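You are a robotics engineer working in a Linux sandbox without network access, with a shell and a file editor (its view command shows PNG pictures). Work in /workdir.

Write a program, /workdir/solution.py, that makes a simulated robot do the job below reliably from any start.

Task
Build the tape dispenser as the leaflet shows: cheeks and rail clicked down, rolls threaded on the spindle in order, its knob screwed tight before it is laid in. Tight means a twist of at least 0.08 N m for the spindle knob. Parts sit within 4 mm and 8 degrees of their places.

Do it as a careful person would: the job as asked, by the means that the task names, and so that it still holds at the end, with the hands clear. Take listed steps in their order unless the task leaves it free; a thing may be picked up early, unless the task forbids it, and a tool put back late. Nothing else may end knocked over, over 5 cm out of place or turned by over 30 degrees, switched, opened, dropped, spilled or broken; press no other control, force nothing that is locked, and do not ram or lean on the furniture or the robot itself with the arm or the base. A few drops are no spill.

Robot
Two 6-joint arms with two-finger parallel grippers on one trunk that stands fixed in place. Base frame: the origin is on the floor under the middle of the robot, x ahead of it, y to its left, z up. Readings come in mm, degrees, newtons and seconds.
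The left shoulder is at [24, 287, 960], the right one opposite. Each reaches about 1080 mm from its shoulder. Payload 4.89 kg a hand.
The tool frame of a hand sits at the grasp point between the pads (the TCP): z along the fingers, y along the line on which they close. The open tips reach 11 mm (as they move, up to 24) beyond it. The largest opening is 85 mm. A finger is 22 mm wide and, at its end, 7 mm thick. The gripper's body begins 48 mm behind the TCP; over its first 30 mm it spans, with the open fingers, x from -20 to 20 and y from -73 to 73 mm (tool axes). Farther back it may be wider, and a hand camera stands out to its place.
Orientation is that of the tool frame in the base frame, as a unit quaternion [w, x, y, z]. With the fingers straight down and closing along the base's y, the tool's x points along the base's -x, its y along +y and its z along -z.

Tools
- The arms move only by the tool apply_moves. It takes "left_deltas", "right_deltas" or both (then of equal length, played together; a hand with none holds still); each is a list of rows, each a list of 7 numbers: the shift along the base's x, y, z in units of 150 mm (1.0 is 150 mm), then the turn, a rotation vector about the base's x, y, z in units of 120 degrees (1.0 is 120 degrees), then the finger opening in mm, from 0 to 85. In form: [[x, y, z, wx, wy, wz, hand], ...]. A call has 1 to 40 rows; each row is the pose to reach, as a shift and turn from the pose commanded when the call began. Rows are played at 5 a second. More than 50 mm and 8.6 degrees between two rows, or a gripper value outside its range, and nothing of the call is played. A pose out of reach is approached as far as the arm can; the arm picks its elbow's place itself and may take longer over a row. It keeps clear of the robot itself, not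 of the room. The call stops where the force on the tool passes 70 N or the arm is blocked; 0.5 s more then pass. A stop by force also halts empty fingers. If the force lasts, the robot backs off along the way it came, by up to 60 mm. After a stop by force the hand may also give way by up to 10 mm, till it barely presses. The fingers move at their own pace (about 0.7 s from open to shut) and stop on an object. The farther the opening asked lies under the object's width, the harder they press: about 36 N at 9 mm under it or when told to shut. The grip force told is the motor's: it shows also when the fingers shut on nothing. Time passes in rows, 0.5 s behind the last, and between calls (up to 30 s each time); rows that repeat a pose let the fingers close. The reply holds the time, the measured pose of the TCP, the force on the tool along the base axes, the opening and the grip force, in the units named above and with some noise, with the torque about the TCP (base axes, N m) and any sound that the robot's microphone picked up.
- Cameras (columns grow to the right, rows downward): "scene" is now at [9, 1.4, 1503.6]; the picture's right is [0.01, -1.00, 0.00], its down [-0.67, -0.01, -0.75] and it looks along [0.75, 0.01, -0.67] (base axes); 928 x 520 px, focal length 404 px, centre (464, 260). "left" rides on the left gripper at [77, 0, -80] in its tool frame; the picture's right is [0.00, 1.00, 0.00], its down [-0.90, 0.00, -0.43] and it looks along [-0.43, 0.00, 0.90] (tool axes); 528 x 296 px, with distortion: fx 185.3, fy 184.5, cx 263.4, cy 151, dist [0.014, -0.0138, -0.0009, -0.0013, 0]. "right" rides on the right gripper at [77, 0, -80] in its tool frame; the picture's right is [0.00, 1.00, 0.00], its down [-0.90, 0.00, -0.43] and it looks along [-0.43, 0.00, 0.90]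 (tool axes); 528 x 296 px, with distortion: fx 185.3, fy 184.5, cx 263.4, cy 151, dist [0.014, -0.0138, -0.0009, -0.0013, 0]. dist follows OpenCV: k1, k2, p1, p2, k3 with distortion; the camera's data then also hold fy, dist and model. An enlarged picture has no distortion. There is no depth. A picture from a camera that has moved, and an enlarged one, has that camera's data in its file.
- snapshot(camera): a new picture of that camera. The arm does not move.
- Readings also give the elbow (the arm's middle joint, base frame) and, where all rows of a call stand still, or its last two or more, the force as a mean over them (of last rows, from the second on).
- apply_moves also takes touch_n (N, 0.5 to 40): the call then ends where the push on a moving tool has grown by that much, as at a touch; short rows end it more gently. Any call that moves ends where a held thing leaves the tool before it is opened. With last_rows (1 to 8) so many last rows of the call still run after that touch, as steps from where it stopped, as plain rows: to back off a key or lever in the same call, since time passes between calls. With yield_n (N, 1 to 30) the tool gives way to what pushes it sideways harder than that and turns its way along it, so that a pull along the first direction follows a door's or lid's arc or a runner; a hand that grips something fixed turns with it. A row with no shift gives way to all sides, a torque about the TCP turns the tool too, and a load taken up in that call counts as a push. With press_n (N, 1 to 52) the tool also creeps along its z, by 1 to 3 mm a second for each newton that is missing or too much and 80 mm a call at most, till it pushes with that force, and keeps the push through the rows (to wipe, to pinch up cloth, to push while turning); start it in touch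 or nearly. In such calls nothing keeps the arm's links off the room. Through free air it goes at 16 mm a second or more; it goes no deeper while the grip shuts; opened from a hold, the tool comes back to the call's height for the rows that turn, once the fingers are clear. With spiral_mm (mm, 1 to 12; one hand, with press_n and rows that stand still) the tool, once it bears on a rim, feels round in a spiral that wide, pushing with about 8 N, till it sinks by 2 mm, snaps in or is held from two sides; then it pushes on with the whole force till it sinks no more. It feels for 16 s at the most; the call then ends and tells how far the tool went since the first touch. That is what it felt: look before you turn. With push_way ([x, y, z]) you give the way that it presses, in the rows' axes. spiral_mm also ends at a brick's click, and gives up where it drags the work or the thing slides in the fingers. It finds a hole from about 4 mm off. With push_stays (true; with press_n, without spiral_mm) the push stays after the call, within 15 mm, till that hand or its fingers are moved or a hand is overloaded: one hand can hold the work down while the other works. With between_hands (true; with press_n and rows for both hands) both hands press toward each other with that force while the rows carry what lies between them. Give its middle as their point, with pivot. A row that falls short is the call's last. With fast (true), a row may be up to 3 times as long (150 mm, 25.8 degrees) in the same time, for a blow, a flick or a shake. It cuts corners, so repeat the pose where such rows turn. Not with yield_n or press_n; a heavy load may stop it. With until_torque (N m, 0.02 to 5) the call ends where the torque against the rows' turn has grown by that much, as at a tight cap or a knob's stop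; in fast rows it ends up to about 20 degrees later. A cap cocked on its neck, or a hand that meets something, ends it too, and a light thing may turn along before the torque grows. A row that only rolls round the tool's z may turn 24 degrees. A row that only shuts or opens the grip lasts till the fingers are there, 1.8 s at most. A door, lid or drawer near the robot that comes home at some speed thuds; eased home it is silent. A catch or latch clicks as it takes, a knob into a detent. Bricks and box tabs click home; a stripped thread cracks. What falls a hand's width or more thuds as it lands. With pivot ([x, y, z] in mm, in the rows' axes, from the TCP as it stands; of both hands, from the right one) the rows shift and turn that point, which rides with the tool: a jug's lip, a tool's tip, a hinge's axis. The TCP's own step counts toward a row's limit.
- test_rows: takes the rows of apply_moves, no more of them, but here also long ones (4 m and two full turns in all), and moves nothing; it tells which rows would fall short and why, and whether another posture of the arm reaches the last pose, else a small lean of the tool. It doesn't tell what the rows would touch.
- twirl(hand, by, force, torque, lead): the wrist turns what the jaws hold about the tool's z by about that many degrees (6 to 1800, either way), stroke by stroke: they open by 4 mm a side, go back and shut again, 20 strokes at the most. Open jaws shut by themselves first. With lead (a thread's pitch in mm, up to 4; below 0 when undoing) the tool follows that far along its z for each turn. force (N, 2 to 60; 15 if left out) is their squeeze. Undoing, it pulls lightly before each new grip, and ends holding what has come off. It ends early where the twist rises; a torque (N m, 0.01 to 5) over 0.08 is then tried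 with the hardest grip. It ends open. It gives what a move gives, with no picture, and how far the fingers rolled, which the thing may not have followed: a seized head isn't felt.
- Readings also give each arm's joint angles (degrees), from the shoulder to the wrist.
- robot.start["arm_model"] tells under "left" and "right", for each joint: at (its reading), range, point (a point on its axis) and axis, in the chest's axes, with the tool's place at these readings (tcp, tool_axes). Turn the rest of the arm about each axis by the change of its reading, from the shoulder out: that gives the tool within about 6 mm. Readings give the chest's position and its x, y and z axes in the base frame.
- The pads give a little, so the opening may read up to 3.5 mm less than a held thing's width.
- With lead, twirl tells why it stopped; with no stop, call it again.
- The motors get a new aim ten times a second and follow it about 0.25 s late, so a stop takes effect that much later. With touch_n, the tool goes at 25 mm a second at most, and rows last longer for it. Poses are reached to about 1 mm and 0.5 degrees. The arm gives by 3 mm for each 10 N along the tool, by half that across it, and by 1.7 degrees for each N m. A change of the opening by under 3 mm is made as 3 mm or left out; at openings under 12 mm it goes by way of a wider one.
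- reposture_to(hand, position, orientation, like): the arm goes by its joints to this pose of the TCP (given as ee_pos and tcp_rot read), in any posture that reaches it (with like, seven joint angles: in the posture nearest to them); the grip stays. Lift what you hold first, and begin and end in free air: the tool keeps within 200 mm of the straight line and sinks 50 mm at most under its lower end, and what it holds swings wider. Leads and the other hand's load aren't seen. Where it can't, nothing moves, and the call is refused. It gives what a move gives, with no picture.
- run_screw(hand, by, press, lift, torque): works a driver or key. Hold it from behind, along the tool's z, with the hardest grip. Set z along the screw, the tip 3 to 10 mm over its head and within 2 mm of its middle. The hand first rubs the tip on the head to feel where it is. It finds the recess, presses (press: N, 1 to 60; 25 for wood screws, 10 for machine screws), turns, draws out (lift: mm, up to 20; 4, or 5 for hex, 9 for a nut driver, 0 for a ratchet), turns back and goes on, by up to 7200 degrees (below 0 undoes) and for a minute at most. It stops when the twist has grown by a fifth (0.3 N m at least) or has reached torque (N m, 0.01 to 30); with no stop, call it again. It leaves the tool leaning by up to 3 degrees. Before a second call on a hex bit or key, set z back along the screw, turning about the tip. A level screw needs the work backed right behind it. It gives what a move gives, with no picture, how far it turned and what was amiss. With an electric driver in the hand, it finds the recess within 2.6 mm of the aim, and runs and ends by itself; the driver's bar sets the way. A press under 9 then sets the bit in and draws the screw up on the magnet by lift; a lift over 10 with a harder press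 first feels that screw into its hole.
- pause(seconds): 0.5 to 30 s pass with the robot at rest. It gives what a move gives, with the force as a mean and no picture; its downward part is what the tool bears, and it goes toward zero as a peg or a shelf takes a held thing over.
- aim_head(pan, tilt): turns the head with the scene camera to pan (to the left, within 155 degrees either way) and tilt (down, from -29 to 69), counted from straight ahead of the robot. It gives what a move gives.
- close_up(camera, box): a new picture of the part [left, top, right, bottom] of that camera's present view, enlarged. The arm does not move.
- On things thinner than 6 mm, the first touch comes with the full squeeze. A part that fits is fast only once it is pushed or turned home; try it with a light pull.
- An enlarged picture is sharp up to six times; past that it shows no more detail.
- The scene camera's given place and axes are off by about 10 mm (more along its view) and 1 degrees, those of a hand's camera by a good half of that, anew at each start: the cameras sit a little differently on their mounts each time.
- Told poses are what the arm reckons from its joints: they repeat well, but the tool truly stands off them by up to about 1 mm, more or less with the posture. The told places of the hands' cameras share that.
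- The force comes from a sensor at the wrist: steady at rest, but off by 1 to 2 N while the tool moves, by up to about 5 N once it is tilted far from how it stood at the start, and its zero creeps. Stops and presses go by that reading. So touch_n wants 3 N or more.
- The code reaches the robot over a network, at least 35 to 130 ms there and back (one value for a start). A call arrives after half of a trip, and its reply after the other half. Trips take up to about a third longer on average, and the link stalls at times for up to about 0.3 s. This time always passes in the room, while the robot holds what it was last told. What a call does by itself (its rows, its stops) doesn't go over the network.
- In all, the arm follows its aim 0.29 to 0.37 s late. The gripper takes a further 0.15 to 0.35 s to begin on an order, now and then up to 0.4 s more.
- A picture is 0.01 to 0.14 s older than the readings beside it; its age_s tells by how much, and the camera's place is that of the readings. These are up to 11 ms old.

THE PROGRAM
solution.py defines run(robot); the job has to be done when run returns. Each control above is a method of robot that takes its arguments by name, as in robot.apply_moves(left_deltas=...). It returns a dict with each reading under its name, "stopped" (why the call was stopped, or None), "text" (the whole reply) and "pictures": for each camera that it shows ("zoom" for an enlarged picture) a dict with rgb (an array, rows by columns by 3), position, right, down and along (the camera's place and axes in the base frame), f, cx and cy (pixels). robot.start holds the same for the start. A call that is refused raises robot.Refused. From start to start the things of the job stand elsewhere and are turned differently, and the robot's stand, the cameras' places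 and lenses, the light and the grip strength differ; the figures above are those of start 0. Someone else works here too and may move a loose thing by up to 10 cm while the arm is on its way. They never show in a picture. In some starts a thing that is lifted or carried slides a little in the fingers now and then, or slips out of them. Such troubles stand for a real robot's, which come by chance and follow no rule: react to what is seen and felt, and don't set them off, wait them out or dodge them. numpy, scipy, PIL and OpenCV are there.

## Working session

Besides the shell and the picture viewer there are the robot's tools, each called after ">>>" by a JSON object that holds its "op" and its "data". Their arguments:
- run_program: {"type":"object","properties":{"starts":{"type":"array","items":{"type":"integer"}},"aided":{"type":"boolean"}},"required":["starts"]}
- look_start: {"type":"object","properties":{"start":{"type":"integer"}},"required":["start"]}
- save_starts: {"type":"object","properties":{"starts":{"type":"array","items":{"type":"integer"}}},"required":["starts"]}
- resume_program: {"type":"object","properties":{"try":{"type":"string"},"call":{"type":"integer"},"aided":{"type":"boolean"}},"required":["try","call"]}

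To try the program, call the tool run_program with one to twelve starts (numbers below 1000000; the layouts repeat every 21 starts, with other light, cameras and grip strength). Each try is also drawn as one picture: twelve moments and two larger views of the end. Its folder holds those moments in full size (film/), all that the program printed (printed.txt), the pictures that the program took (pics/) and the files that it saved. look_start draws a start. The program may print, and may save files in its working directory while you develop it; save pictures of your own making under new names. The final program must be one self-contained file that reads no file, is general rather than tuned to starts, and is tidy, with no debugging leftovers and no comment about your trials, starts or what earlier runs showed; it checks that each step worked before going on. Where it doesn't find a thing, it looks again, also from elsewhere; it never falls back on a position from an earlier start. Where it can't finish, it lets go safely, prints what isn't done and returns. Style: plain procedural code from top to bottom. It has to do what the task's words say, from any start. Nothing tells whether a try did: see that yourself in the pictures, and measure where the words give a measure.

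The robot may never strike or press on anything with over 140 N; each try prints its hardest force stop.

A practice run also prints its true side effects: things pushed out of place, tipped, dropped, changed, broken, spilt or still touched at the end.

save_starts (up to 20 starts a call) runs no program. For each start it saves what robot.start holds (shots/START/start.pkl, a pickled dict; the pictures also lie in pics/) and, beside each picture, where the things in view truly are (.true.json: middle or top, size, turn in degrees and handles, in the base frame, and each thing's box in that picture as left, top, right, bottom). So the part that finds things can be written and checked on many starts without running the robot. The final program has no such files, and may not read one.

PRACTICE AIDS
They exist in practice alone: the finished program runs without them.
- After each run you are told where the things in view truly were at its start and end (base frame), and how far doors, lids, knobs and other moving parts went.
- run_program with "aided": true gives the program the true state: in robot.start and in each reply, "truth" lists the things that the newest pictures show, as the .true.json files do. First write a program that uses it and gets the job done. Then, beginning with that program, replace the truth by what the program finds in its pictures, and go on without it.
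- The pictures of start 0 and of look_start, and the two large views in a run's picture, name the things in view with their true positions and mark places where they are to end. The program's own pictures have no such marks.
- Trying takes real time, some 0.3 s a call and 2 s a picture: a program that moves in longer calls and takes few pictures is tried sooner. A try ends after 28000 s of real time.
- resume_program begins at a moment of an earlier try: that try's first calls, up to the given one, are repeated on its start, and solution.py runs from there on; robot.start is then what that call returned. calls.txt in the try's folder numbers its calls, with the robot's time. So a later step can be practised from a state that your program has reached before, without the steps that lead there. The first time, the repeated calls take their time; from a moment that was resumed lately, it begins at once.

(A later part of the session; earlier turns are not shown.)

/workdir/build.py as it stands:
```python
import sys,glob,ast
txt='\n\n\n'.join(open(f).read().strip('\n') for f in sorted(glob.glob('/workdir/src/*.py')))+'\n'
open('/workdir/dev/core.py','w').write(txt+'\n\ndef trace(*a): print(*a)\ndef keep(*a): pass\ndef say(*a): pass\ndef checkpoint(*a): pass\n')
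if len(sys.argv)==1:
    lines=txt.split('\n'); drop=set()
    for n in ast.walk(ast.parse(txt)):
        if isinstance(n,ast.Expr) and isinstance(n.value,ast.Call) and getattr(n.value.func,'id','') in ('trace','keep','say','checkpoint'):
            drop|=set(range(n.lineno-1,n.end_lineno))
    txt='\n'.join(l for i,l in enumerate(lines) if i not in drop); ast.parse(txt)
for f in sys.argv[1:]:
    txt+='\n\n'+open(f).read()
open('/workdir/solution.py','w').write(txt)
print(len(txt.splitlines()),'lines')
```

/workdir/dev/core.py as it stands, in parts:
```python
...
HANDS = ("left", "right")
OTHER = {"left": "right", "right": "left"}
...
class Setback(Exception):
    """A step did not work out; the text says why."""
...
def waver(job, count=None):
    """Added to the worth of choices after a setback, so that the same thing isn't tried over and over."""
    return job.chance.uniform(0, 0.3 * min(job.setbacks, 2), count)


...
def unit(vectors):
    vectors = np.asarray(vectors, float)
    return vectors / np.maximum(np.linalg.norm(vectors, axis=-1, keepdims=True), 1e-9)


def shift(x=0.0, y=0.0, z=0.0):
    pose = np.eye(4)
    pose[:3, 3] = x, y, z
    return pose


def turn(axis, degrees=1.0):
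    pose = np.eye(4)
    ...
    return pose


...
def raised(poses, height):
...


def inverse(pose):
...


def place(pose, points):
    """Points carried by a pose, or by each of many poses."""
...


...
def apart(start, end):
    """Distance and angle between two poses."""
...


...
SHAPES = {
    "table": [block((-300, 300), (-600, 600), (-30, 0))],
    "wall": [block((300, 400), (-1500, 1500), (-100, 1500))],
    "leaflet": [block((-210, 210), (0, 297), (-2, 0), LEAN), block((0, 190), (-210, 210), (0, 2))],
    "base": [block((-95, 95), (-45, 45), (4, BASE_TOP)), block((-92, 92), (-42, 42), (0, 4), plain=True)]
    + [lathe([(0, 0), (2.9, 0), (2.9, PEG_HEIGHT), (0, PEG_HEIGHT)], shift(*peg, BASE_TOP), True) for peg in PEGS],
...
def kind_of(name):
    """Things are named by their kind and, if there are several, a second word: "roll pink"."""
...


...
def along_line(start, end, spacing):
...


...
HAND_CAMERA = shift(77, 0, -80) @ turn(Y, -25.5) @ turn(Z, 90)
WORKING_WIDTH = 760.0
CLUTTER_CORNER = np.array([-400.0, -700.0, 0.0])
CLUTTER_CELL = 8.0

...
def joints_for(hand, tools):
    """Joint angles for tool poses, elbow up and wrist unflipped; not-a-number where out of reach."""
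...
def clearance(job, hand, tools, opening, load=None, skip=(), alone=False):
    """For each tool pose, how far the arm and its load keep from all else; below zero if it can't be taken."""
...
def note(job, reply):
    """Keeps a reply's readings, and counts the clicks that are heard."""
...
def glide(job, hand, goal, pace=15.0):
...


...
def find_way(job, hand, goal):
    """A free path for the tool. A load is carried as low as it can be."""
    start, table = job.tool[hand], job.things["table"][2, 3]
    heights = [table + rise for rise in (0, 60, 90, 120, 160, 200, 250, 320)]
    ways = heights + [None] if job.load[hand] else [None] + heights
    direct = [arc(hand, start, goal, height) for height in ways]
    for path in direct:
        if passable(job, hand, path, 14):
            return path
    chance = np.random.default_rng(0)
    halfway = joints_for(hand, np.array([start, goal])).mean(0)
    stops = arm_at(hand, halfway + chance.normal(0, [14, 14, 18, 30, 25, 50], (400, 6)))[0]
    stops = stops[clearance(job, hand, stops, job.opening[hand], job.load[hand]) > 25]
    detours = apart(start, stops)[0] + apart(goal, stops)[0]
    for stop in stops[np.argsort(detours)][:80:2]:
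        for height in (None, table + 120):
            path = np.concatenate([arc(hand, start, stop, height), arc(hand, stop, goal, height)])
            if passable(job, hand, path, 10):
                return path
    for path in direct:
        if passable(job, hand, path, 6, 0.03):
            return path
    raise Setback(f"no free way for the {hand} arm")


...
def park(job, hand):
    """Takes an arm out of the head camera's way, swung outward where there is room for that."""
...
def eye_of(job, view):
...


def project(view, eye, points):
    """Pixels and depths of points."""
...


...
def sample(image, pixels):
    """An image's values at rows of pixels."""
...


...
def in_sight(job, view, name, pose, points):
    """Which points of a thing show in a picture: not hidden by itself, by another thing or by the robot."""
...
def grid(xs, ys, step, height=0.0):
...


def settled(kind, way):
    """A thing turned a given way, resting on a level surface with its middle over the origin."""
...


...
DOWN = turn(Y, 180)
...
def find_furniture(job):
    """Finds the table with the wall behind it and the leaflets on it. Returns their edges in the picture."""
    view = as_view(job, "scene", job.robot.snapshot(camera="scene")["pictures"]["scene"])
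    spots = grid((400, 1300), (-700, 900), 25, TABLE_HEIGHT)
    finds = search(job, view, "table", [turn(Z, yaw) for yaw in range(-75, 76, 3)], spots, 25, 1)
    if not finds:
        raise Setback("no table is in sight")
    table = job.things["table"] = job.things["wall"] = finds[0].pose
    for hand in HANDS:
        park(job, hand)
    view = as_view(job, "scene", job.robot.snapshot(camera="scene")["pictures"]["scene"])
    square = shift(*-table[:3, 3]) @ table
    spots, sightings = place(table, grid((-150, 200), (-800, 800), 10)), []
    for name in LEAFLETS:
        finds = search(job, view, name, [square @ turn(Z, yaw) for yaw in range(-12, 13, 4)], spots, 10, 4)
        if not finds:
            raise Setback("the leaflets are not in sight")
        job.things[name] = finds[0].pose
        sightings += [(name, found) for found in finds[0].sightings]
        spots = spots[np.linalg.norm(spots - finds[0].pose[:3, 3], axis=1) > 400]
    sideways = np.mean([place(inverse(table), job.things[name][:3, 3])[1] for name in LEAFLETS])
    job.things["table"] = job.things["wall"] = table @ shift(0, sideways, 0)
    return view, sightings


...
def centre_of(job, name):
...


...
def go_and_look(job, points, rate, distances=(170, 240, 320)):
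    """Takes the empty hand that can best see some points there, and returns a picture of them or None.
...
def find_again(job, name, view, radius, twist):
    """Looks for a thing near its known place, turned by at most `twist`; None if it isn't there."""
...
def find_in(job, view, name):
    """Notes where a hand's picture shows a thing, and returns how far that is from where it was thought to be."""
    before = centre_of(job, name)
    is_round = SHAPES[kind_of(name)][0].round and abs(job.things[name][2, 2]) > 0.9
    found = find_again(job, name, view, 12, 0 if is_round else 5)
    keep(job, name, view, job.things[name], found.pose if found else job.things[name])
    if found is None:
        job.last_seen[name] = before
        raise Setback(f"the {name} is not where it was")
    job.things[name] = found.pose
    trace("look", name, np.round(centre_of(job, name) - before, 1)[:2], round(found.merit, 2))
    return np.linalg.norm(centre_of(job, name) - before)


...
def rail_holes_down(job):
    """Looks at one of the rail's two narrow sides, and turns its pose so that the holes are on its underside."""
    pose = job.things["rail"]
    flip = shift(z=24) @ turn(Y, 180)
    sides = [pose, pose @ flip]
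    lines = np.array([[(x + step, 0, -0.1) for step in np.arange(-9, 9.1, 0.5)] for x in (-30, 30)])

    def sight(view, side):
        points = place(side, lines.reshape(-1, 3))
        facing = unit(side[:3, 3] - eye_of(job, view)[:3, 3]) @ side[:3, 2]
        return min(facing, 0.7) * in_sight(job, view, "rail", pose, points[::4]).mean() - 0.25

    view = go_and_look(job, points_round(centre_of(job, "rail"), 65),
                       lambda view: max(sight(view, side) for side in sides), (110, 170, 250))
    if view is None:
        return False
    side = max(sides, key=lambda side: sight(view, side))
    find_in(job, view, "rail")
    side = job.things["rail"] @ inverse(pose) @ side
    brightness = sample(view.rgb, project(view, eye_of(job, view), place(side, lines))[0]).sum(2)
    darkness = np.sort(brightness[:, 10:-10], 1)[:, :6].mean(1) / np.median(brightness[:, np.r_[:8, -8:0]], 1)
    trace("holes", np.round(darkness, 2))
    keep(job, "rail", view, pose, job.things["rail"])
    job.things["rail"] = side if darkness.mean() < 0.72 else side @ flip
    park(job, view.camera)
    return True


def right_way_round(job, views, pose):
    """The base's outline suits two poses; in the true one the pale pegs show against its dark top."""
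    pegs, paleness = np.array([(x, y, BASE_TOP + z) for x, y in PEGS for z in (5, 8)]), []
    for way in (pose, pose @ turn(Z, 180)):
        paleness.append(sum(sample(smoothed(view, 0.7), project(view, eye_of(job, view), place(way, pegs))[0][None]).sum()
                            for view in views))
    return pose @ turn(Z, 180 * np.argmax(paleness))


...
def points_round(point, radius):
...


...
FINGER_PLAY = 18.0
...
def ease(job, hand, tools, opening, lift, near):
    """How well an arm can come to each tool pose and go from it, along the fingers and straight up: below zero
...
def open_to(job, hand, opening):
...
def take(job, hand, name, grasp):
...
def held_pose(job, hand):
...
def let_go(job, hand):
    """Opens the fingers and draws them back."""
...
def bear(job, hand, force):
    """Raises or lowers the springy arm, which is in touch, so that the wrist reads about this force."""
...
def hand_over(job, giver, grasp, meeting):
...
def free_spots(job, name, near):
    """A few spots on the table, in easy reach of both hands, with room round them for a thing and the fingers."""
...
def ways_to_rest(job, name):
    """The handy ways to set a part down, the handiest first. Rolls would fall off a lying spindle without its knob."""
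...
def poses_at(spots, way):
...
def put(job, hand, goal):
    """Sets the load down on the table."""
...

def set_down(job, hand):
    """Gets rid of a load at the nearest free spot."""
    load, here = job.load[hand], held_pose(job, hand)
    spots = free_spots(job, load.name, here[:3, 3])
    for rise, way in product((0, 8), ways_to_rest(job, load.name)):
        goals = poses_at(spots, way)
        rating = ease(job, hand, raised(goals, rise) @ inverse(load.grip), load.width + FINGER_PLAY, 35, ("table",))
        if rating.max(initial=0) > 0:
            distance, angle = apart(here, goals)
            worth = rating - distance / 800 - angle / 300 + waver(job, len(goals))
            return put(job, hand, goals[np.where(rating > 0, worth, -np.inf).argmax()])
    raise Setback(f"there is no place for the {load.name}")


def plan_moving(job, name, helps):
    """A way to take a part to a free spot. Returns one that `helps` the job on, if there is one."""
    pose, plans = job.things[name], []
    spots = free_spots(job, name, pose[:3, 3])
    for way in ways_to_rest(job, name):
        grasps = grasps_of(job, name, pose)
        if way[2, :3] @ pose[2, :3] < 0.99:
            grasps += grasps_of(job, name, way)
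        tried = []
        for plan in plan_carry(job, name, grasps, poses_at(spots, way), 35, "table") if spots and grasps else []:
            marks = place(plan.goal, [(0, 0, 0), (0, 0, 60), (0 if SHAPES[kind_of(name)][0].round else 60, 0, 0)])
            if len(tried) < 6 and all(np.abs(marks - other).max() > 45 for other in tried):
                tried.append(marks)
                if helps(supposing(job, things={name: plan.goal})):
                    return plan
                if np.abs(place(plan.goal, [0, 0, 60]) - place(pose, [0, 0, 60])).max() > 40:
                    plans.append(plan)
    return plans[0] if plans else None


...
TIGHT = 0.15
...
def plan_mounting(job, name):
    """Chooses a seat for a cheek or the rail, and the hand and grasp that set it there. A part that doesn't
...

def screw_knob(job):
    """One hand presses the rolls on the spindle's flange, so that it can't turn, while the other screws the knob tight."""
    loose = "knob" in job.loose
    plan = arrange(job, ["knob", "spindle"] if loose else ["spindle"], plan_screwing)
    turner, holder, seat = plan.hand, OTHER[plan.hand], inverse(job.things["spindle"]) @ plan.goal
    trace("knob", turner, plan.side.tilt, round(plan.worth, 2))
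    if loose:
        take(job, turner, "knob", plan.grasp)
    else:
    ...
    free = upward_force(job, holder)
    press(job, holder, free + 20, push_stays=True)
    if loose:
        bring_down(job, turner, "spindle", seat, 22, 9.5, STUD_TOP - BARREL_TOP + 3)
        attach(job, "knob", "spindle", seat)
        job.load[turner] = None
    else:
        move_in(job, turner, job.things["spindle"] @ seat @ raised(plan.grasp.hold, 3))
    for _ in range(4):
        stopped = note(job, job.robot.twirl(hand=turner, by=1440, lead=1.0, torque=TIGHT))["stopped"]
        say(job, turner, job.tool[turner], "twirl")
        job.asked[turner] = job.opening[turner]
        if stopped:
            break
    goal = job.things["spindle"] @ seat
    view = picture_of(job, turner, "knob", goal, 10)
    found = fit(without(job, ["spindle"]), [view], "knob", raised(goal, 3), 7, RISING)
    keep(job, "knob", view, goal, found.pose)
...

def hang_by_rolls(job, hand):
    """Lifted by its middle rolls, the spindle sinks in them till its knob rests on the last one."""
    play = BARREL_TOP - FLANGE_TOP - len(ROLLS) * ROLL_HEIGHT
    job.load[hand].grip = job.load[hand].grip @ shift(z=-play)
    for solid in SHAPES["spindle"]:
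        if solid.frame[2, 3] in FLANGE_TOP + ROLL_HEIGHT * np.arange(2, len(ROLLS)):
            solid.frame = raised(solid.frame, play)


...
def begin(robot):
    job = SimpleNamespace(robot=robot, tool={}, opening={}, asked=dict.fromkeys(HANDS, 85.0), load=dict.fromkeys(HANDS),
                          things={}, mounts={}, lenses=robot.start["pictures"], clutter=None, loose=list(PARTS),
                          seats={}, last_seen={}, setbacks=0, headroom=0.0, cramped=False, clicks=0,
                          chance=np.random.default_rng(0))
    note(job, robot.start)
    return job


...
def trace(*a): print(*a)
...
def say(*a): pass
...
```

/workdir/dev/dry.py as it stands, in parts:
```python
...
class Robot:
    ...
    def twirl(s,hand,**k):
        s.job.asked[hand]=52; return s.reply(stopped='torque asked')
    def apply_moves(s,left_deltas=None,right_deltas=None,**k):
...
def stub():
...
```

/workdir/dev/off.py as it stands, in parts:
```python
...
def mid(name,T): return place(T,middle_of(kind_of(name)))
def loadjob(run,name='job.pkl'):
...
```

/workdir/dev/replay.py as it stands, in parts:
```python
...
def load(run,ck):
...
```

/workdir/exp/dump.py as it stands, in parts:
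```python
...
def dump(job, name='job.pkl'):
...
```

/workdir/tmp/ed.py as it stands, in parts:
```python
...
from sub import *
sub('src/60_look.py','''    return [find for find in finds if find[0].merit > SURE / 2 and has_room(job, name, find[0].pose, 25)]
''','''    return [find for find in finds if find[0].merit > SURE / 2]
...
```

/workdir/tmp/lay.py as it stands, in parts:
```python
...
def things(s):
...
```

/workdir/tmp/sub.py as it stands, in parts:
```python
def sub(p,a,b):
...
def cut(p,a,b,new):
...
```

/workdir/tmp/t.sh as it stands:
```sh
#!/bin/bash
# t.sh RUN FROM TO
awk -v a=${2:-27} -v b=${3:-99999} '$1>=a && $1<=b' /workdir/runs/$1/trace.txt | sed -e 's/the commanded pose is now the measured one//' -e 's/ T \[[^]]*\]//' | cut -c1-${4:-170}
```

```bash
cd /workdir; cat > tmp/a1.py <<'E'
import sys; sys.path.insert(0,'/workdir/dev')
from replay import *
np.set_printoptions(suppress=True,precision=2,linewidth=200)
out=stub()
job=load('030_start19','v0403.pkl')
job.things['rail']=job.extra['after']
if job.things['rail'][2,2]>0: job.things['rail']=job.things['rail']@shift(z=24)@turn(Y,180)
for h in HANDS: park(job,h)
fw=core.find_way
def f(job,hand,goal):
    p=fw(job,hand,goal)
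    print(hand,len(p))
    for T in p[::len(p)//8+1].tolist()+[p[-1]]:
        T=np.array(T); print('  ',T[:3,3],T[:3,2],joints_for(hand,T)[0])
    return p
core.find_way=f
job.setbacks=0
plan=core.plan_mounting(job,'rail')
print(plan.hand,plan.first.tilt,plan.first.width,plan.grasp.tilt,plan.worth)
core.take(job,OTHER[plan.hand],'rail',plan.first); core.hand_over(job,OTHER[plan.hand],plan.grasp,plan.meeting)
E
OMP_NUM_THREADS=1 python tmp/a1.py
```

```text
right -15 14 0 0.9625
left 36
   [ 408.2   333.62 1112.05] [ 0. -0. -1.] [ -8. -22. 112.  90.  90.  -8.]
   [ 455.46  322.87 1099.13] [ 0.02  0.03 -1.  ] [ -4.53 -14.87 109.52  95.81  91.41  -0.97]
   [ 512.73  300.88 1074.67] [ 0.05  0.06 -1.  ] [ -0.19  -5.95 106.42 103.08  93.16   7.82]
   [ 565.58  269.83 1041.11] [ 0.08  0.08 -0.99] [  4.14   2.97 103.31 110.34  94.92  16.61]
   [611.48 230.73 998.79] [ 0.11  0.1  -0.99] [  8.48  11.88 100.21 117.61  96.68  25.4 ]
   [648.17 185.15 948.3 ] [ 0.15  0.12 -0.98] [ 12.82  20.8   97.11 124.88  98.44  34.18]
   [673.76 135.1  890.46] [ 0.19  0.13 -0.97] [ 17.16  29.72  94.01 132.14 100.19  42.97]
   [685.28  93.45 839.58] [ 0.22  0.13 -0.97] [ 20.63  36.85  91.53 137.96 101.6   50.  ]
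   [685.28  93.45 839.58] [ 0.22  0.13 -0.97] [ 20.63  36.85  91.53 137.96 101.6   50.  ]
left 46
   [702.03 103.26 792.14] [ 0.22  0.13 -0.97] [ 19.34  42.03  90.88 142.74 101.38  48.71]
   [686.66 100.74 804.02] [-0.05  0.09 -0.99] [ 17.48  42.56  81.79 120.26  94.2   41.4 ]
   [668.22  97.72 818.28] [-0.36  0.02 -0.93] [15.09 46.92 68.94 95.1  85.54 32.45]
   [649.78  94.7  832.54] [-0.63 -0.09 -0.77] [12.61 53.48 56.27 72.3  76.92 23.42]
   [631.34  91.67 846.8 ] [-0.81 -0.23 -0.54] [10.09 60.07 46.61 52.51 68.37 14.38]
   [612.9   88.65 861.06] [-0.88 -0.39 -0.28] [ 7.58 64.42 43.31 36.86 59.85  5.38]
   [594.46  85.63 875.32] [-0.83 -0.55 -0.03] [ 5.12 65.32 47.85 25.61 51.29 -3.56]
   [576.02  82.61 889.58] [-0.69 -0.7   0.17] [  2.77  63.45  57.86  17.08  42.61 -12.49]
   [569.88  81.6  894.33] [-0.63 -0.75  0.22] [  2.02  62.44  61.82  14.44  39.69 -15.49]
right 45
   [ 407.9 -333.2 1112.7] [-0.  0. -1.] [ -8.01 -21.97 111.86  89.75  89.9   -8.24]
   [ 466.6  -304.34 1088.86] [ 0.12  0.04 -0.99] [ -4.43 -16.52 113.97 104.42  86.99  -8.89]
   [ 523.19 -259.68 1061.98] [ 0.27  0.11 -0.96] [ -0.14  -9.96 116.5  122.02  83.49  -9.69]
   [ 562.32 -206.99 1037.67] [ 0.39  0.2  -0.9 ] [  4.16  -3.41 119.04 139.63  80.   -10.48]
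   [ 582.3  -149.83 1016.48] [ 0.48  0.31 -0.82] [  8.45   3.14 121.57 157.23  76.5  -11.27]
   [582.36 -91.97 998.71] [ 0.55  0.42 -0.72] [ 12.74   9.69 124.11 174.83  73.   -12.06]
   [562.72 -37.22 984.49] [ 0.58  0.54 -0.61] [ 17.03  16.24 126.64 192.43  69.51 -12.85]
   [524.52  10.83 973.73] [ 0.57  0.66 -0.48] [ 21.33  22.79 129.18 210.04  66.01 -13.64]
   [516.48  17.96 972.26] [ 0.57  0.68 -0.46] [ 22.04  23.88 129.6  212.97  65.43 -13.77]
left 33
   [601.26 118.99 883.51] [-0.63 -0.75  0.22] [ -1.16  66.18  55.47  13.04  42.69 -13.91]
   [575.52 147.61 913.98] [-0.73 -0.68  0.05] [ -2.23  56.41  63.36  25.64  49.16 -13.1 ]
   [543.34 183.38 952.07] [-0.78 -0.59 -0.2 ] [ -3.46  42.96  73.23  40.12  57.12 -12.21]
   [511.16 219.15 990.16] [-0.73 -0.48 -0.48] [ -4.6   28.31  83.08  53.4   64.98 -11.29]
   [ 478.99  254.92 1028.25] [-0.58 -0.36 -0.73] [ -5.67  12.81  92.67  65.62  72.77 -10.31]
   [ 446.81  290.69 1066.34] [-0.34 -0.21 -0.92] [ -6.72  -3.09 101.79  76.96  80.57  -9.26]
   [ 414.64  326.47 1104.44] [-0.06 -0.04 -1.  ] [ -7.78 -18.9  110.35  87.83  88.42  -8.2 ]
   [ 408.2   333.62 1112.05] [ 0. -0. -1.] [ -8. -22. 112.  90.  90.  -8.]
```

View /workdir/runs/030_start19/film/11_1384s.png

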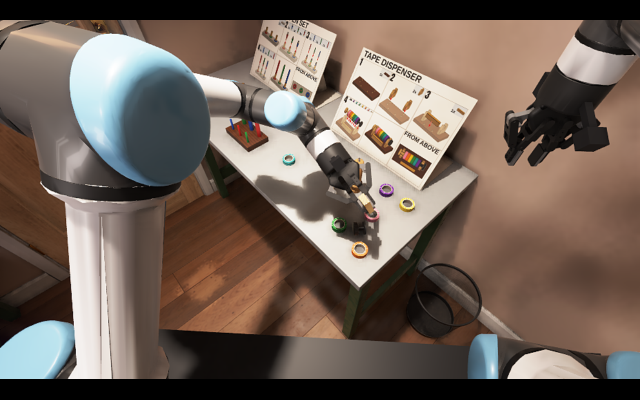

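```bash
cd /workdir; grep -h "twirl\|knob proud" runs/02[0-9]*/trace.txt | cut -c1-420 | tail -14; ls runs | tr '\n' ' '; cat tmp/sub.py; cat dev/off.py | head -60
```

```text
361 twirl F [-0.4, 0.2, -0.8] T [-0.02, -0.04, 0.0] gap 51.9 fingers rolled: 201.0 strokes: 4 stopped: the twist at the wrist rose to the torque asked for
362 knob proud 3.1 0.54
310 twirl F [-0.2, 0.1, 0.9] T [-0.03, -0.03, 0.0] gap 52.1 fingers rolled: 1050.0 strokes: 7
311 twirl F [-0.4, -0.5, 1.0] T [0.05, -0.06, 0.0] gap 52.1 fingers rolled: 900.0 strokes: 6
312 twirl F [-0.8, -0.8, 1.1] T [0.09, -0.14, -0.02] gap 52.1 fingers rolled: 210.0 strokes: 4 stopped: the twist at the wrist rose to the torque asked for
313 knob proud 0.9 0.46
350 twirl F [0.2, 0.8, 0.2] T [-0.14, 0.04, -0.01] gap 52.5 fingers rolled: 1050.0 strokes: 7
351 twirl F [0.7, 1.3, 0.3] T [-0.22, 0.11, -0.04] gap 52.5 fingers rolled: 900.0 strokes: 6
352 twirl F [0.4, 1.0, 0.5] T [-0.15, 0.09, -0.03] gap 53.6 fingers rolled: 208.0 strokes: 4 stopped: the twist at the wrist rose to the torque asked for
353 knob proud 1.9 0.58
358 twirl F [0.5, 1.0, -0.1] T [-0.12, 0.07, 0.01] gap 51.7 fingers rolled: 1060.0 strokes: 7
359 twirl F [-0.1, 0.8, 0.2] T [-0.09, 0.01, 0.01] gap 52.0 fingers rolled: 900.0 strokes: 6
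360 twirl F [0.2, 0.6, 0.4] T [-0.06, 0.04, 0.0] gap 52.0 fingers rolled: 205.0 strokes: 4 stopped: the twist at the wrist rose to the torque asked for
361 knob proud 1.7 0.47
002_start0 003_start0 004_start0 005_start0 005_start3 005_start7 008_start19 009_start0 009_start1 009_start2 009_start3 009_start4 009_start5 009_start6 009_start7 009_start8 009_start9 010_start10 010_start11 010_start12 010_start13 010_start14 010_start15 010_start16 010_start17 010_start18 011_start19 012_start19 013_start17 014_start17 015_start17 016_start17 017_start0 017_start1 017_start12 017_start13 017_start19 017_start2 018_start19 019_start19 020_start19 021_start19 022_start19 023_start19 024_start19 025_start19 026_start2 027_start1 027_start19 028_start0 028_start1 028_start12 028_start13 028_start17 028_start2 029_start19 030_start19 def sub(p,a,b):
    s=open('/workdir/'+p).read(); assert a in s,(p,a); open('/workdir/'+p,'w').write(s.replace(a,b))
def cut(p,a,b,new):
    s=open('/workdir/'+p).read(); i=s.index(a); j=s.index(b,i) if b else len(s); open('/workdir/'+p,'w').write(s[:i]+new+s[j:])
import sys,json,glob,pickle,time
sys.path.insert(0,'/workdir/dev'); sys.path.insert(0,'/workdir/tmp')
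from core import *
def blank():
    return SimpleNamespace(tool={h:arm_at(h,PARKED)[0][0] for h in HANDS},opening={h:85. for h in HANDS},asked={h:85. for h in HANDS},
        load={h:None for h in HANDS},things={},clutter=None,mounts={c:np.eye(4) for c in ('scene','left','right')})
def loadpic(f):
    f=f[:-4] if f.endswith('.png') else f
    c=json.load(open(f+'.json')); c['rgb']=cv2.imread(f+'.png')[:,:,::-1].copy(); return c
def draw(job,view,name,pose,im=None,col=(0,255,0),spacing=None,k=1):
    if im is None: im=cv2.resize(view.rgb.astype(np.uint8)[:,:,::-1].copy(),None,fx=k,fy=k,interpolation=cv2.INTER_CUBIC)
    kind=kind_of(name); eye=eye_of(job,view)
    l,_=edges_of(kind,pose,eye,spacing or max(1.5,np.ptp(bounds_of(kind),axis=0).max()/100)); P=place(pose,l); P=P[in_sight(job,view,name,pose,P)]
    for u in project(view,eye,P)[0]:
        u=(u+.5)*k-.5
        cv2.circle(im,(int(round(u[0]*8)),int(round(u[1]*8))),6,col,-1,cv2.LINE_AA,3)
    return im
def mont(ims,cols,w,out='/workdir/tmp/m.png'):
    ims=[cv2.resize(i,(w,int(w*ims[0].shape[0]/ims[0].shape[1])),interpolation=cv2.INTER_AREA) for i in ims]
    while len(ims)%cols: ims.append(ims[0]*0)
    cv2.imwrite(out,np.vstack([np.hstack(ims[i:i+cols]) for i in range(0,len(ims),cols)]))
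def label(im,t):
    cv2.putText(im,str(t),(4,24),0,0.8,(255,255,0),2); return im
def yaw_of(T): return np.degrees(np.arctan2(T[1,0],T[0,0]))
import lay
def true_things(s,th=None):
    th=th or pickle.load(open(f'/workdir/survey/{s}/truth.pkl','rb')); out={}; n=0
    for t in th:
        nm=t['name']; c=t['centre']; z=t['foot_top_z'][0]
        if nm=='dispenser base': out['base']=shift(c[0],c[1],z)@turn(Z,t['yaw'])
        elif nm=='tape spindle': out['spindle']=shift(c[0],c[1],z)
        elif nm=='spindle knob': out['knob']=shift(c[0],c[1],z)
        elif nm.endswith('tape roll'): out['roll '+nm.split()[0]]=shift(c[0],c[1],z)
        elif nm=='tape rail': out['rail']=shift(*c)@turn(Z,t['yaw'])@turn(X,90)@shift(0,0,-12)
        elif nm=='dispenser cheek': n+=1; out[f'cheek {n}']=shift(*c)@turn(Z,t['yaw']+90)@turn(X,90)@shift(0,0,-26)
    return out
def true_table(s):
    red=[x for x in lay.things(s) if x['name']=='red pen barrel'][0]['centre']
    return shift(red[0],red[1],740)@turn(Z,-45 if s in(3,6,13,18,19) else 0)@shift(170,-40,0)
def mid(name,T): return place(T,middle_of(kind_of(name)))
def loadjob(run,name='job.pkl'):
    j=pickle.load(open(f'/workdir/runs/{run}/{name}','rb'))
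    def fix(o,seen):
        if id(o) in seen: return
        seen.add(id(o))
        if isinstance(o,SimpleNamespace):
            if hasattr(o,'maps'): o.rgb=o.rgb.astype(np.float32); o.size=np.array(o.rgb.shape[1::-1]); vars(o).setdefault('loads',{})
            for v in vars(o).values(): fix(v,seen)
        elif isinstance(o,(list,tuple)):
            for v in o: fix(v,seen)
        elif isinstance(o,dict):
            for v in o.values(): fix(v,seen)
    vars(j).setdefault('loose',list(PARTS)); vars(j).setdefault('headroom',0.); SHAPES.update(getattr(j,'shapes',{})); TINTS.update(getattr(j,'tints',{})); skin.cache_clear(); bounds_of.cache_clear()
    fix(j,set()); return j
def drawall(job,v,k=1):
    im=None
    for n,T in job.things.items():
        if n!='wall': im=draw(job,v,n,T,im,k=k,col=(0,0,255) if kind_of(n) in('table','leaflet') else (255,0,0))
    return im
```

```bash
cd /workdir; cat > tmp/p1.py <<'E'
import sys; sys.path.insert(0,'/workdir/tmp')
from sub import *
cut('src/75_arrange.py','def set_down','def plan_moving','''def set_down(job, hand):
    """Gets rid of a load at the nearest free spot; if need be, just as it hangs under upright fingers."""
    load, here = job.load[hand], held_pose(job, hand)
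    spots = free_spots(job, load.name, here[:3, 3])
    ways = ways_to_rest(job, load.name)
    if load.name != "spindle":
        ways += [settled(kind_of(load.name), turn(X, 180) @ way) for way in ways]
    for rise, way in [*product((0, 8), ways), (8, settled(kind_of(load.name), DOWN @ load.grip))]:
        goals = poses_at(spots, way)
        rating = ease(job, hand, raised(goals, rise) @ inverse(load.grip), load.width + FINGER_PLAY, 35, ("table",))
        if rating.max(initial=0) > 0:
            distance, angle = apart(here, goals)
            worth = rating - distance / 800 - angle / 300 + waver(job, len(goals))
            return put(job, hand, goals[np.where(rating > 0, worth, -np.inf).argmax()])
    raise Setback(f"there is no place for the {load.name}")


''')
sub('src/40_motion.py','''    stops = stops[clearance(job, hand, stops, job.opening[hand], job.load[hand]) > 25]
''','''    stops = stops[(stops[:, 2, 2] < UPWARD) & (clearance(job, hand, stops, job.opening[hand], job.load[hand]) > 25)]
''')
sub('src/30_arm.py','WORKING_WIDTH = 760.0\n','WORKING_WIDTH = 760.0\nUPWARD = 0.25\n')
sub('src/70_grasp.py','''    table = job.things["table"]
    spots = place(table, np.vstack([grid((-220, 0)''','''    turns = turns[np.maximum((turns @ first.hold)[:, 2, 2], (turns @ second.hold)[:, 2, 2]) < UPWARD]
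    table = job.things["table"]
    spots = place(table, np.vstack([grid((-220, 0)''')
cut('src/80_steps.py','    for _ in range(4):\n        stopped = note','def hang_by_rolls','''    stopped = twirl(job, turner, 4 * 1440)
    cocked = stopped and job.knob_turns < 3
    if cocked:
        twirl(job, turner, -360 * job.knob_turns - 20)
    open_to(job, turner, plan.grasp.opening)
    glide(job, turner, raised(job.tool[turner], 40))
    bear(job, holder, free)
    let_go(job, holder)
    if cocked or "torque asked" not in str(stopped):
        raise Setback("the knob jams on its thread" if cocked else "the knob does not get tight")


''')
sub('src/80_steps.py','def screw_knob(job):','''def twirl(job, hand, degrees):
    """Turns the knob by so much or till it is tight, and keeps count. Returns why it was stopped, if it was."""
    for _ in range(6):
        sign = np.sign(degrees)
        reply = note(job, job.robot.twirl(hand=hand, by=float(np.clip(degrees, -1440, 1440)), lead=float(sign), torque=TIGHT))
        say(job, hand, job.tool[hand], "twirl")
        rolled = sign * abs(reply["fingers rolled"])
        job.asked[hand], job.knob_turns, degrees = job.opening[hand], job.knob_turns + rolled / 360, degrees - rolled
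        if reply["stopped"] or sign * degrees < 20:
            break
    return reply["stopped"]


def screw_knob(job):''')
sub('src/90_run.py','cramped=False, clicks=0,','cramped=False, clicks=0, knob_turns=0.0,')
sub('exp/dump.py','clicks=0,','clicks=0, knob_turns=0.0,')
sub('dev/dry.py','clicks=0,','clicks=0,knob_turns=0.,')
sub('dev/dry.py',"return s.reply(stopped='torque asked')","return s.reply(stopped='torque asked',**{'fingers rolled':2160})")
sub('dev/off.py',"vars(j).setdefault('headroom',0.);","vars(j).setdefault('headroom',0.); vars(j).setdefault('knob_turns',0.);")
cut('src/60_look.py','    lines = np.array([[(x + step, 0, -0.1)','def right_way_round','''    line = along_line((-45, 0, -0.1), (45, 0, -0.1), 0.5)

    def sight(view, side):
        facing = unit(side[:3, 3] - eye_of(job, view)[:3, 3]) @ side[:3, 2]
        return min(facing, 0.7) * in_sight(job, view, "rail", pose, place(side, line[::8])).mean() - 0.25

    view = go_and_look(job, points_round(centre_of(job, "rail"), 65),
                       lambda view: max(sight(view, side) for side in sides), (110, 170, 250))
    if view is None:
        return False
    side = max(sides, key=lambda side: sight(view, side))
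    find_in(job, view, "rail")
    side = job.things["rail"] @ inverse(pose) @ side
    job.things["rail"] = side if shows_holes(job, view, side) else side @ flip
    park(job, view.camera)
    return True


def shows_holes(job, view, side):
    """Whether the underside of the rail, in a given pose, has two narrow dark spots as far apart as its pegs."""
    spots = grid((-54, 54), (-2, 2), 1, -0.1)
    pixels = project(view, eye_of(job, view), place(side, spots))[0]
    brightness = sample(view.rgb, pixels.reshape(5, -1, 2)).sum(2) + 10
    brightness = ndimage.uniform_filter(brightness, 3)
    darkness = (brightness / ndimage.grey_closing(brightness, (1, 11))).min(0)
    trace("holes", np.round(np.min(np.maximum(darkness[:-60], darkness[60:])), 2))
    return np.maximum(darkness[:-60], darkness[60:]).min() < 0.72


''')
E
python tmp/p1.py; python build.py exp/dump.py
cat > tmp/a2.py <<'E'
import sys; sys.path.insert(0,'/workdir/dev')
from off import *
import core
S0=dict(SHAPES)
for f in sorted(glob.glob('/workdir/runs/*/v*.pkl')):
    j=pickle.load(open(f,'rb'))
    if j.extra['by']!='rail_holes_down': continue
    run,name=f.split('/')[-2:]
    job=loadjob(run,name); v=job.extra['view']; p=job.extra['after']
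    sides=[p,p@shift(z=24)@turn(Y,180)]
    side=max(sides,key=lambda s:unit(s[:3,3]-eye_of(job,v)[:3,3])@s[:3,2])
    print(run,name,[l.strip() for l in open(f'/workdir/runs/{run}/trace.txt') if l.startswith(f'{int(name[1:5])} holes')],end=' '); shows_holes(job,v,side)
E
python tmp/a2.py
```

```text
2282 lines
030_start19 v0301.pkl ['301 holes [0.38 0.89]'] holes 0.77
030_start19 v0355.pkl ['355 holes [0.98 0.99]'] holes 0.12
030_start19 v0403.pkl ['403 holes [0.04 0.03]'] holes 0.09
```

```bash
cd /workdir; ls runs/*/v*.pkl | cut -d/ -f2 | uniq -c; cat > tmp/a3.py <<'E'
import sys; sys.path.insert(0,'/workdir/dev')
from off import *
import core
core.trace=lambda *a:None
for f in sorted(glob.glob('/workdir/runs/*/v*.pkl')):
    j=pickle.load(open(f,'rb'))
    if j.extra['by']!='find_in': continue
    run,fn=f.split('/')[-2:]
    job=loadjob(run,fn); v=job.extra['view']; name=job.extra['name']; job.things[name]=job.extra['before']
    is_round = SHAPES[kind_of(name)][0].round and abs(job.things[name][2, 2]) > 0.9
    r=[];t=[]
    for rad in (12,24):
        t0=time.time(); r.append(find_again(job,name,v,rad,0 if is_round else 5)); t.append(time.time()-t0)
    d=r[0] and r[1] and np.round(apart(r[0].pose,r[1].pose),1)
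    if not(r[0] and r[1]) or d[0]>0.7 or r[1].support<0.45: print(run,fn,name,[x and (round(x.support,2),round(x.merit,2)) for x in r],d,np.round(t,1))
E
OMP_NUM_THREADS=1 python tmp/a3.py
```

```text
     18 029_start19
     46 030_start19
030_start19 v0307.pkl rail [(np.float64(0.4), np.float64(0.23)), (np.float64(0.4), np.float64(0.23))] [0. 0.] [0.1 0.1]
```

```bash
cd /workdir; cat > tmp/a3.py <<'E'
import sys; sys.path.insert(0,'/workdir/dev')
from off import *
import core
ims=[]
for fn in ('v0355.pkl','v0301.pkl'):
    job=loadjob('030_start19',fn); v=job.extra['view']; name=job.extra['name']; job.things[name]=job.extra['before']
    for rad in (12,24):
        r=find_again(job,name,v,rad,5); print(np.round(mid(name,r.pose)-mid(name,job.things[name]),1))
E
OMP_NUM_THREADS=1 python tmp/a3.py; sed -i 's/found = find_again(job, name, view, 12, 0 if is_round else 5)/found = find_again(job, name, view, 24, 0 if is_round else 5)/' src/60_look.py; python build.py exp/dump.py; OMP_NUM_THREADS=1 timeout 500 python dev/dry.py 0f 19f
```

```text
again rail right 0.42 0.24
[-2.8 -2.   0. ]
again rail right 0.45 0.4
[-10.6 -15.3   0. ]
again rail right 0.34 0.14
[-5.9  1.4  0. ]
again rail right 0.3 0.11
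[-5.   2.6  0. ]
2282 lines
0f
    move aside spindle left 15 [937. 210. 740.] [0. 0. 1.]
    drag base right -30 65.8 [-41.  11.]
    move aside spindle left 15 [917. 230. 740.] [0. 0. 1.]
    move aside spindle left 45 [737. 249. 762.] [0. 1. 0.]
    OK 24 s cpu 534 s | rail R -30 0.11 | yellow R 52 -0.19 | knob L -66 0.27 | lay in L 30 0.21
19f
    OK 20 s cpu 410 s | knob R -73 0.42
```

>>> {"op": "run_program", "data": {"starts": [1,0,2,17,12,13,3,4,5,6,7,8]}}

```text
start 1: the simulator could not run this start; take another

start 0: the simulator could not run this start; take another

start 2: the simulator could not run this start; take another

start 17: the simulator could not run this start; take another

start 12: the simulator could not run this start; take another

start 13: the simulator could not run this start; take another

start 3: the simulator could not run this start; take another

start 4: the program ran to its end; ended at 1119 s after 344 calls; force stops 0; side effects: none; picture: runs/031_start4/film.png
truly, at the start (base frame, mm): dispenser base middle [863.0, 118.0, 755.0], turned -90.0 degrees; tape spindle middle [834.0, 276.0, 809.0], turned -180.0 degrees; pink tape roll middle [875.0, -154.0, 747.0], turned 85.0 degrees; orange tape roll middle [740.0, 47.0, 747.0], turned -75.0 degrees; yellow tape roll middle [907.0, -62.0, 747.0], turned -139.0 degrees; green tape roll middle [824.0, -20.0, 747.0], turned 171.0 degrees; teal tape roll middle [796.0, -118.0, 747.0], turned 54.0 degrees; purple tape roll middle [727.0, -31.0, 747.0], turned 42.0 degrees; dispenser cheek middle [920.0, 313.0, 747.0], turned -64.0 degrees; dispenser cheek middle [695.0, 133.0, 747.0], turned 157.0 degrees; tape rail middle [697.0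, 210.0, 747.0], turned 164.0 degrees; spindle knob middle [837.0, 385.0, 756.0], turned 58.0 degrees; green ink cartridge middle [705.0, 450.0, 775.0], turned 180.0 degrees; red pen barrel middle [755.0, 450.0, 805.0], turned 180.0 degrees; red ink cartridge middle [705.0, 500.0, 775.0], turned 180.0 degrees; blue pen barrel middle [755.0, 500.0, 805.0], turned 180.0 degrees
truly, at the end (base frame, mm): dispenser base middle [862.0, 118.0, 755.0], turned -90.0 degrees; tape spindle middle [871.0, 130.0, 797.0], turned 0.0 degrees; pink tape roll middle [871.0, 158.0, 796.0], turned 0.0 degrees; orange tape roll middle [871.0, 141.0, 796.0], turned -180.0 degrees; yellow tape roll middle [871.0, 126.0, 796.0], turned 180.0 degrees; green tape roll middle [872.0, 111.0, 796.0], turned 0.0 degrees; teal tape roll middle [871.0, 95.0, 796.0], turned 0.0 degrees; purple tape roll middle [871.0, 80.0, 796.0], turned 0.0 degrees; dispenser cheek middle [872.0, 177.0, 787.0], turned 90.0 degrees; dispenser cheek middle [872.0, 59.0, 787.0], turned 90.0 degrees; tape rail middle [829.0, 118.0, 773.0], turned -90.0 degrees; spindle knob middle [871.0, 56.0, 797.0], turned 180.0 degrees
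The tape dispenser is built.

start 5: the simulator could not run this start; take another

start 6: the program ran to its end; ended at 2142 s after 509 calls; force stops 0; side effects: none; picture: runs/031_start6/film.png
truly, at the start (base frame, mm): dispenser base middle [671.0, -1.0, 755.0], turned -136.0 degrees; tape spindle middle [785.0, 122.0, 809.0], turned -61.0 degrees; pink tape roll middle [374.0, 37.0, 747.0], turned -136.0 degrees; orange tape roll middle [366.0, -44.0, 747.0], turned 37.0 degrees; yellow tape roll middle [505.0, -182.0, 747.0], turned 92.0 degrees; green tape roll middle [509.0, -47.0, 747.0], turned 150.0 degrees; teal tape roll middle [470.0, 56.0, 747.0], turned -8.0 degrees; purple tape roll middle [564.0, -140.0, 747.0], turned 141.0 degrees; dispenser cheek middle [886.0, 197.0, 747.0], turned 44.0 degrees; dispenser cheek middle [523.0, 195.0, 747.0], turned 169.0 degrees; tape rail middle [575.0, 47.0, 747.0], turned 48.0 degrees; spindle knob middle [623.0, 156.0, 756.0], turned -26.0 degrees; red pen barrel middle [781.0, 350.0, 805.0], turned 135.0 degrees; green ink cartridge middle [746.0, 385.0, 775.0], turned 135.0 degrees; blue pen barrel middle [817.0, 385.0, 805.0], turned 135.0 degrees; leaflet middle [773.0, -123.0, 873.0], turned -135.0 degrees
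truly, at the end (base frame, mm): dispenser base middle [671.0, -1.0, 755.0], turned -136.0 degrees; tape spindle middle [504.0, 173.0, 809.0], turned -61.0 degrees; pink tape roll middle [374.0, 37.0, 747.0], turned -136.0 degrees; orange tape roll middle [366.0, -44.0, 747.0], turned 37.0 degrees; yellow tape roll middle [505.0, -182.0, 747.0], turned 92.0 degrees; green tape roll middle [509.0, -47.0, 747.0], turned 150.0 degrees; teal tape roll middle [470.0, 56.0, 747.0], turned -8.0 degrees; purple tape roll middle [564.0, -140.0, 747.0], turned 141.0 degrees; dispenser cheek middle [720.0, 33.0, 787.0], turned 44.0 degrees; dispenser cheek middle [635.0, -49.0, 787.0], turned 44.0 degrees; tape rail middle [648.0, 23.0, 773.0], turned -136.0 degrees; spindle knob middle [623.0, 156.0, 756.0], turned -26.0 degrees
Setback: the roll pink is nowhere to be seen.
Setback: the roll pink is nowhere to be seen.
Setback: the roll pink is nowhere to be seen.
Setback: the roll pink is nowhere to be seen.
Setback: the roll pink is nowhere to be seen.
Not done: thread roll pink on, thread roll orange on, thread roll yellow on, thread roll green on, thread roll teal on, thread roll purple on, screw the knob tight, lay the spindle in.

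start 7: the simulator could not run this start; take another

start 8: the program ran to its end; ended at 1279 s after 431 calls; force stops 0; side effects: none; picture: runs/031_start8/film.png
truly, at the start (base frame, mm): dispenser base middle [920.0, -77.0, 755.0], turned -87.0 degrees; tape spindle middle [681.0, -278.0, 809.0], turned 89.0 degrees; pink tape roll middle [812.0, -335.0, 747.0], turned 89.0 degrees; orange tape roll middle [701.0, -351.0, 747.0], turned 152.0 degrees; yellow tape roll middle [774.0, -133.0, 747.0], turned -83.0 degrees; green tape roll middle [769.0, -242.0, 747.0], turned -19.0 degrees; teal tape roll middle [785.0, -62.0, 747.0], turned 60.0 degrees; purple tape roll middle [910.0, -307.0, 747.0], turned -178.0 degrees; dispenser cheek middle [782.0, 30.0, 747.0], turned -173.0 degrees; dispenser cheek middle [893.0, 228.0, 747.0], turned 179.0 degrees; tape rail middle [915.0, 92.0, 747.0], turned -112.0 degrees; spindle knob middle [688.0, 4.0, 756.0], turned 41.0 degrees; red pen barrel middle [755.0, 250.0, 805.0], turned 180.0 degrees; green ink cartridge middle [705.0, 250.0, 775.0], turned -180.0 degrees; blue pen barrel middle [755.0, 300.0, 805.0], turned 180.0 degrees; red ink cartridge middle [705.0, 300.0, 775.0], turned -180.0 degrees
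truly, at the end (base frame, mm): dispenser base middle [921.0, -76.0, 755.0], turned -87.0 degrees; tape spindle middle [682.0, -278.0, 809.0], turned 89.0 degrees; pink tape roll middle [682.0, -279.0, 780.0], turned 90.0 degrees; orange tape roll middle [682.0, -279.0, 795.0], turned 152.0 degrees; yellow tape roll middle [681.0, -279.0, 810.0], turned -95.0 degrees; green tape roll middle [682.0, -279.0, 825.0], turned -18.0 degrees; teal tape roll middle [682.0, -278.0, 840.0], turned 49.0 degrees; purple tape roll middle [682.0, -279.0, 855.0], turned -177.0 degrees; dispenser cheek middle [934.0, -134.0, 787.0], turned 93.0 degrees; dispenser cheek middle [928.0, -16.0, 787.0], turned 93.0 degrees; tape rail middle [888.0, -78.0, 773.0], turned -87.0 degrees; spindle knob middle [687.0, -170.0, 756.0], turned 94.0 degrees; blue ink cartridge middle [705.0, 350.0, 775.0], turned -180.0 degrees; red ink cartridge middle [705.0, 300.0, 775.0], turned -180.0 degrees
Setback: the right arm was stopped: stopped in row 12 (right hand): the force on the tool changed by as much as was asked; the commanded pose now lies on the row's line, as far along as the tool got.
Setback: the left arm fell short by 10 mm and 1 degrees.
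Setback: the left arm fell short by 9 mm and 1 degrees.
Setback: the left arm was stopped: stopped in row 13 (left hand): the arm was blocked (forearm on something outside); the commanded pose is now the measured one.
Setback: the left arm was stopped: stopped in row 15 (left hand): the arm was blocked (forearm on something outside); the commanded pose is now the measured one.
Setback: the left arm fell short by 9 mm and 1 degrees.
Setback: the left arm fell short by 9 mm and 1 degrees.
Not done: screw the knob tight, lay the spindle in.
```

```bash
cd /workdir; ls -d runs/031*; for d in runs/031*; do echo $d $(ls $d | wc -l) $(tail -1 $d/calls.txt 2>/dev/null); done; df -h /workdir | tail -1; du -sh runs; free -m; tmp/t.sh 031_start6 0 99999 200 | grep -v " again \| look \| in hand \| touch \|press" | head -70
```

```text
runs/031_start0
runs/031_start1
runs/031_start12
runs/031_start13
runs/031_start17
runs/031_start2
runs/031_start3
runs/031_start4
runs/031_start5
runs/031_start6
runs/031_start7
runs/031_start8
runs/031_start0 4
runs/031_start1 4
runs/031_start12 4
runs/031_start13 4
runs/031_start17 4
runs/031_start2 4
runs/031_start3 4
runs/031_start4 137 344 1119.0 s apply_moves
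runs/031_start5 4
runs/031_start6 326 509 2141.6 s pause
runs/031_start7 6
runs/031_start8 188 431 1279.0 s pause
/dev/vda        252G  4.7G   77G   6% /
2.3G	runs
               total        used        free      shared  buff/cache   available
Mem:            3984         352        3254          13         603        3631
Swap:              0           0           0
7 base 0.55/0.43
7 spindle 0.44/0.36
7 cheek one 0.56/0.48
7 cheek two 0.55/0.30
7 rail 0.66/0.56
7 knob 0.54/0.42
7 roll pink 0.37/0.12
7 roll orange 0.44/0.33
7 roll yellow 0.41/0.34
7 roll green 0.48/0.41
7 roll teal 0.41/0.30
7 roll purple 0.48/0.40
25 42
25 44
25 ===== find the parts robot time 93.4 cpu 262
32 candidate roll pink 1.15 0.26 0.14 [828. 345. 759.] [0. 1. 0.]
32 candidate roll pink 1.15 0.25 0.13 [829. 345. 759.] [0. 1. 0.]
32 candidate roll pink 1.0 0.44 0.21 [823. 345. 767.] [0.93 0.37 0.01]
32 candidate roll pink 1.0 0.46 0.22 [800. 349. 772.] [-0.17 -0.99  0.01]
32 candidate roll pink 1.0 0.38 0.14 [782. 351. 786.] [0.93 0.37 0.  ]
32 candidate roll pink 1.0 0.41 0.19 [821. 347. 763.] [0.39 0.92 0.03]
32 candidate roll pink 1.0 0.39 0.18 [821. 347. 766.] [0.75 0.66 0.03]
32 candidate roll pink 1.0 0.38 0.16 [799. 349. 757.] [0.75 0.66 0.  ]
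38 candidate roll pink 1.0 0.6 0.08 [707. -26. 742.] [0.14 0.99 0.03]
38 candidate roll pink 1.0 0.64 0.06 [581. -47. 793.] [0.63 0.75 0.22]
42 candidate roll pink 1.0 0.4 0.03 [449. 204. 783.] [-0.88  0.48  0.02]
42 candidate roll pink 1.0 0.39 0.04 [457. 218. 782.] [0.63 0.73 0.26]
42 candidate roll pink 1.0 0.39 0.04 [458. 218. 782.] [-0.96  0.09  0.26]
42 candidate roll pink 1.0 0.32 0.06 [396.  44. 777.] [0.81 0.44 0.39]
42 candidate roll pink 1.0 0.3 0.09 [389.  49. 770.] [0.89 0.14 0.43]
42 candidate roll pink 1.0 0.32 0.06 [402.  56. 788.] [-0.9  -0.32  0.3 ]
47 candidate roll pink 1.0 0.55 0.14 [604. -56. 776.] [-0.77 -0.63  0.05]
47 candidate roll pink 1.0 0.55 0.14 [598. -48. 790.] [0.99 0.13 0.05]
47 candidate roll pink 1.0 0.48 0.13 [595. -46. 774.] [-1.   -0.01  0.05]
47 candidate roll pink 1.0 0.5 0.13 [595. -46. 774.] [-0.91 -0.4   0.05]
47 candidate roll pink 1.0 0.39 0.1 [595. -46. 773.] [0.35 0.94 0.04]
47 candidate roll pink 1.0 0.65 0.07 [ 498. -262.  765.] [0.24 0.82 0.52]
52 candidate roll pink 1.15 0.35 0.21 [373.  35. 745.] [0. 0. 1.]
52 candidate roll pink 1.15 0.55 0.04 [213. -34. 759.] [0. 1. 0.]
52 candidate roll pink 1.0 0.36 0.19 [373.  35. 745.] [ 0.   -0.01  1.  ]
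52 candidate roll pink 1.0 0.29 0.1 [373.  33. 747.] [0.16 0.42 0.89]
52 candidate roll pink 1.0 0.29 0.1 [373.  33. 747.] [0.45 0.01 0.89]
52 candidate roll pink 1.0 0.29 0.09 [373.  33. 747.] [ 0.04 -0.45  0.89]
52 candidate roll pink 1.0 0.34 0.17 [373.  35. 744.] [-0.04 -0.08  1.  ]
52 candidate roll pink 1.0 0.34 0.18 [374.  35. 745.] [0.   0.04 1.  ]
56 candidate roll pink 1.0 0.51 0.14 [695.  76. 760.] [0.64 0.76 0.12]
56 candidate roll pink 1.0 0.51 0.13 [695.  76. 761.] [-0.35  0.93  0.12]
56 candidate roll pink 1.0 0.51 0.14 [695.  76. 761.] [ 0.64  0.76 -0.12]
56 candidate roll pink 1.0 0.49 0.13 [669.  50. 758.] [ 0.64  0.76 -0.13]
56 candidate roll pink 1.0 0.49 0.13 [668.  50. 758.] [-0.35  0.93  0.13]
56 candidate roll pink 1.0 0.49 0.13 [668.  50. 758.] [0.64 0.76 0.13]
60 candidate roll pink 1.0 0.33 0.04 [713. 414. 772.] [0.04 0.66 0.75]
60 candidate roll pink 1.0 0.35 0.05 [723. 403. 759.] [-0.37  0.54  0.75]
60 candidate roll pink 1.0 0.4 0.06 [730. 367. 759.] [-0.75  0.54  0.38]
60 candidate roll pink 1.0 0.4 0.06 [730. 367. 759.] [ 0.6  -0.7   0.38]
60 candidate roll pink 1.0 0.41 0.05 [738. 360. 759.] [-0.64 -0.67  0.38]
60 candidate roll pink 1.0 0.39 0.04 [733. 393. 747.] [-0.04 -0.66  0.75]
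64 candidate roll pink 1.15 0.4 0.13 [784. 351. 759.] [0. 1. 0.]
64 candidate roll pink 1.0 0.45 0.08 [858. 406. 776.] [0.65 0.76 0.07]
64 candidate roll pink 1.0 0.44 0.06 [810. 360. 765.] [ 0.65  0.76 -0.04]
64 candidate roll pink 1.0 0.37 0.08 [780. 336. 745.] [0.85 0.07 0.52]
64 candidate roll pink 1.0 0.35 0.1 [784. 340. 762.] [-0.32  0.81  0.48]
64 candidate roll pink 1.0 0.4 0.18 [780. 351. 769.] [-0.85  0.53  0.04]
64 candidate roll pink 1.0 0.58 0.07 [790. 337. 754.] [0.65 0.75 0.06]
65 found roll pink False 0.64
65 comfort 1.0
65 ===== have the base within reach robot time 315.8 cpu 359
72 candidate roll pink 1.15 0.31 0.16 [824. 346. 759.] [0. 1. 0.]
72 candidate roll pink 1.15 0.31 0.16 [824. 346. 759.] [0. 1. 0.]
72 candidate roll pink 1.0 0.36 0.19 [800. 348. 786.] [-0.63 -0.78 -0.01]
```

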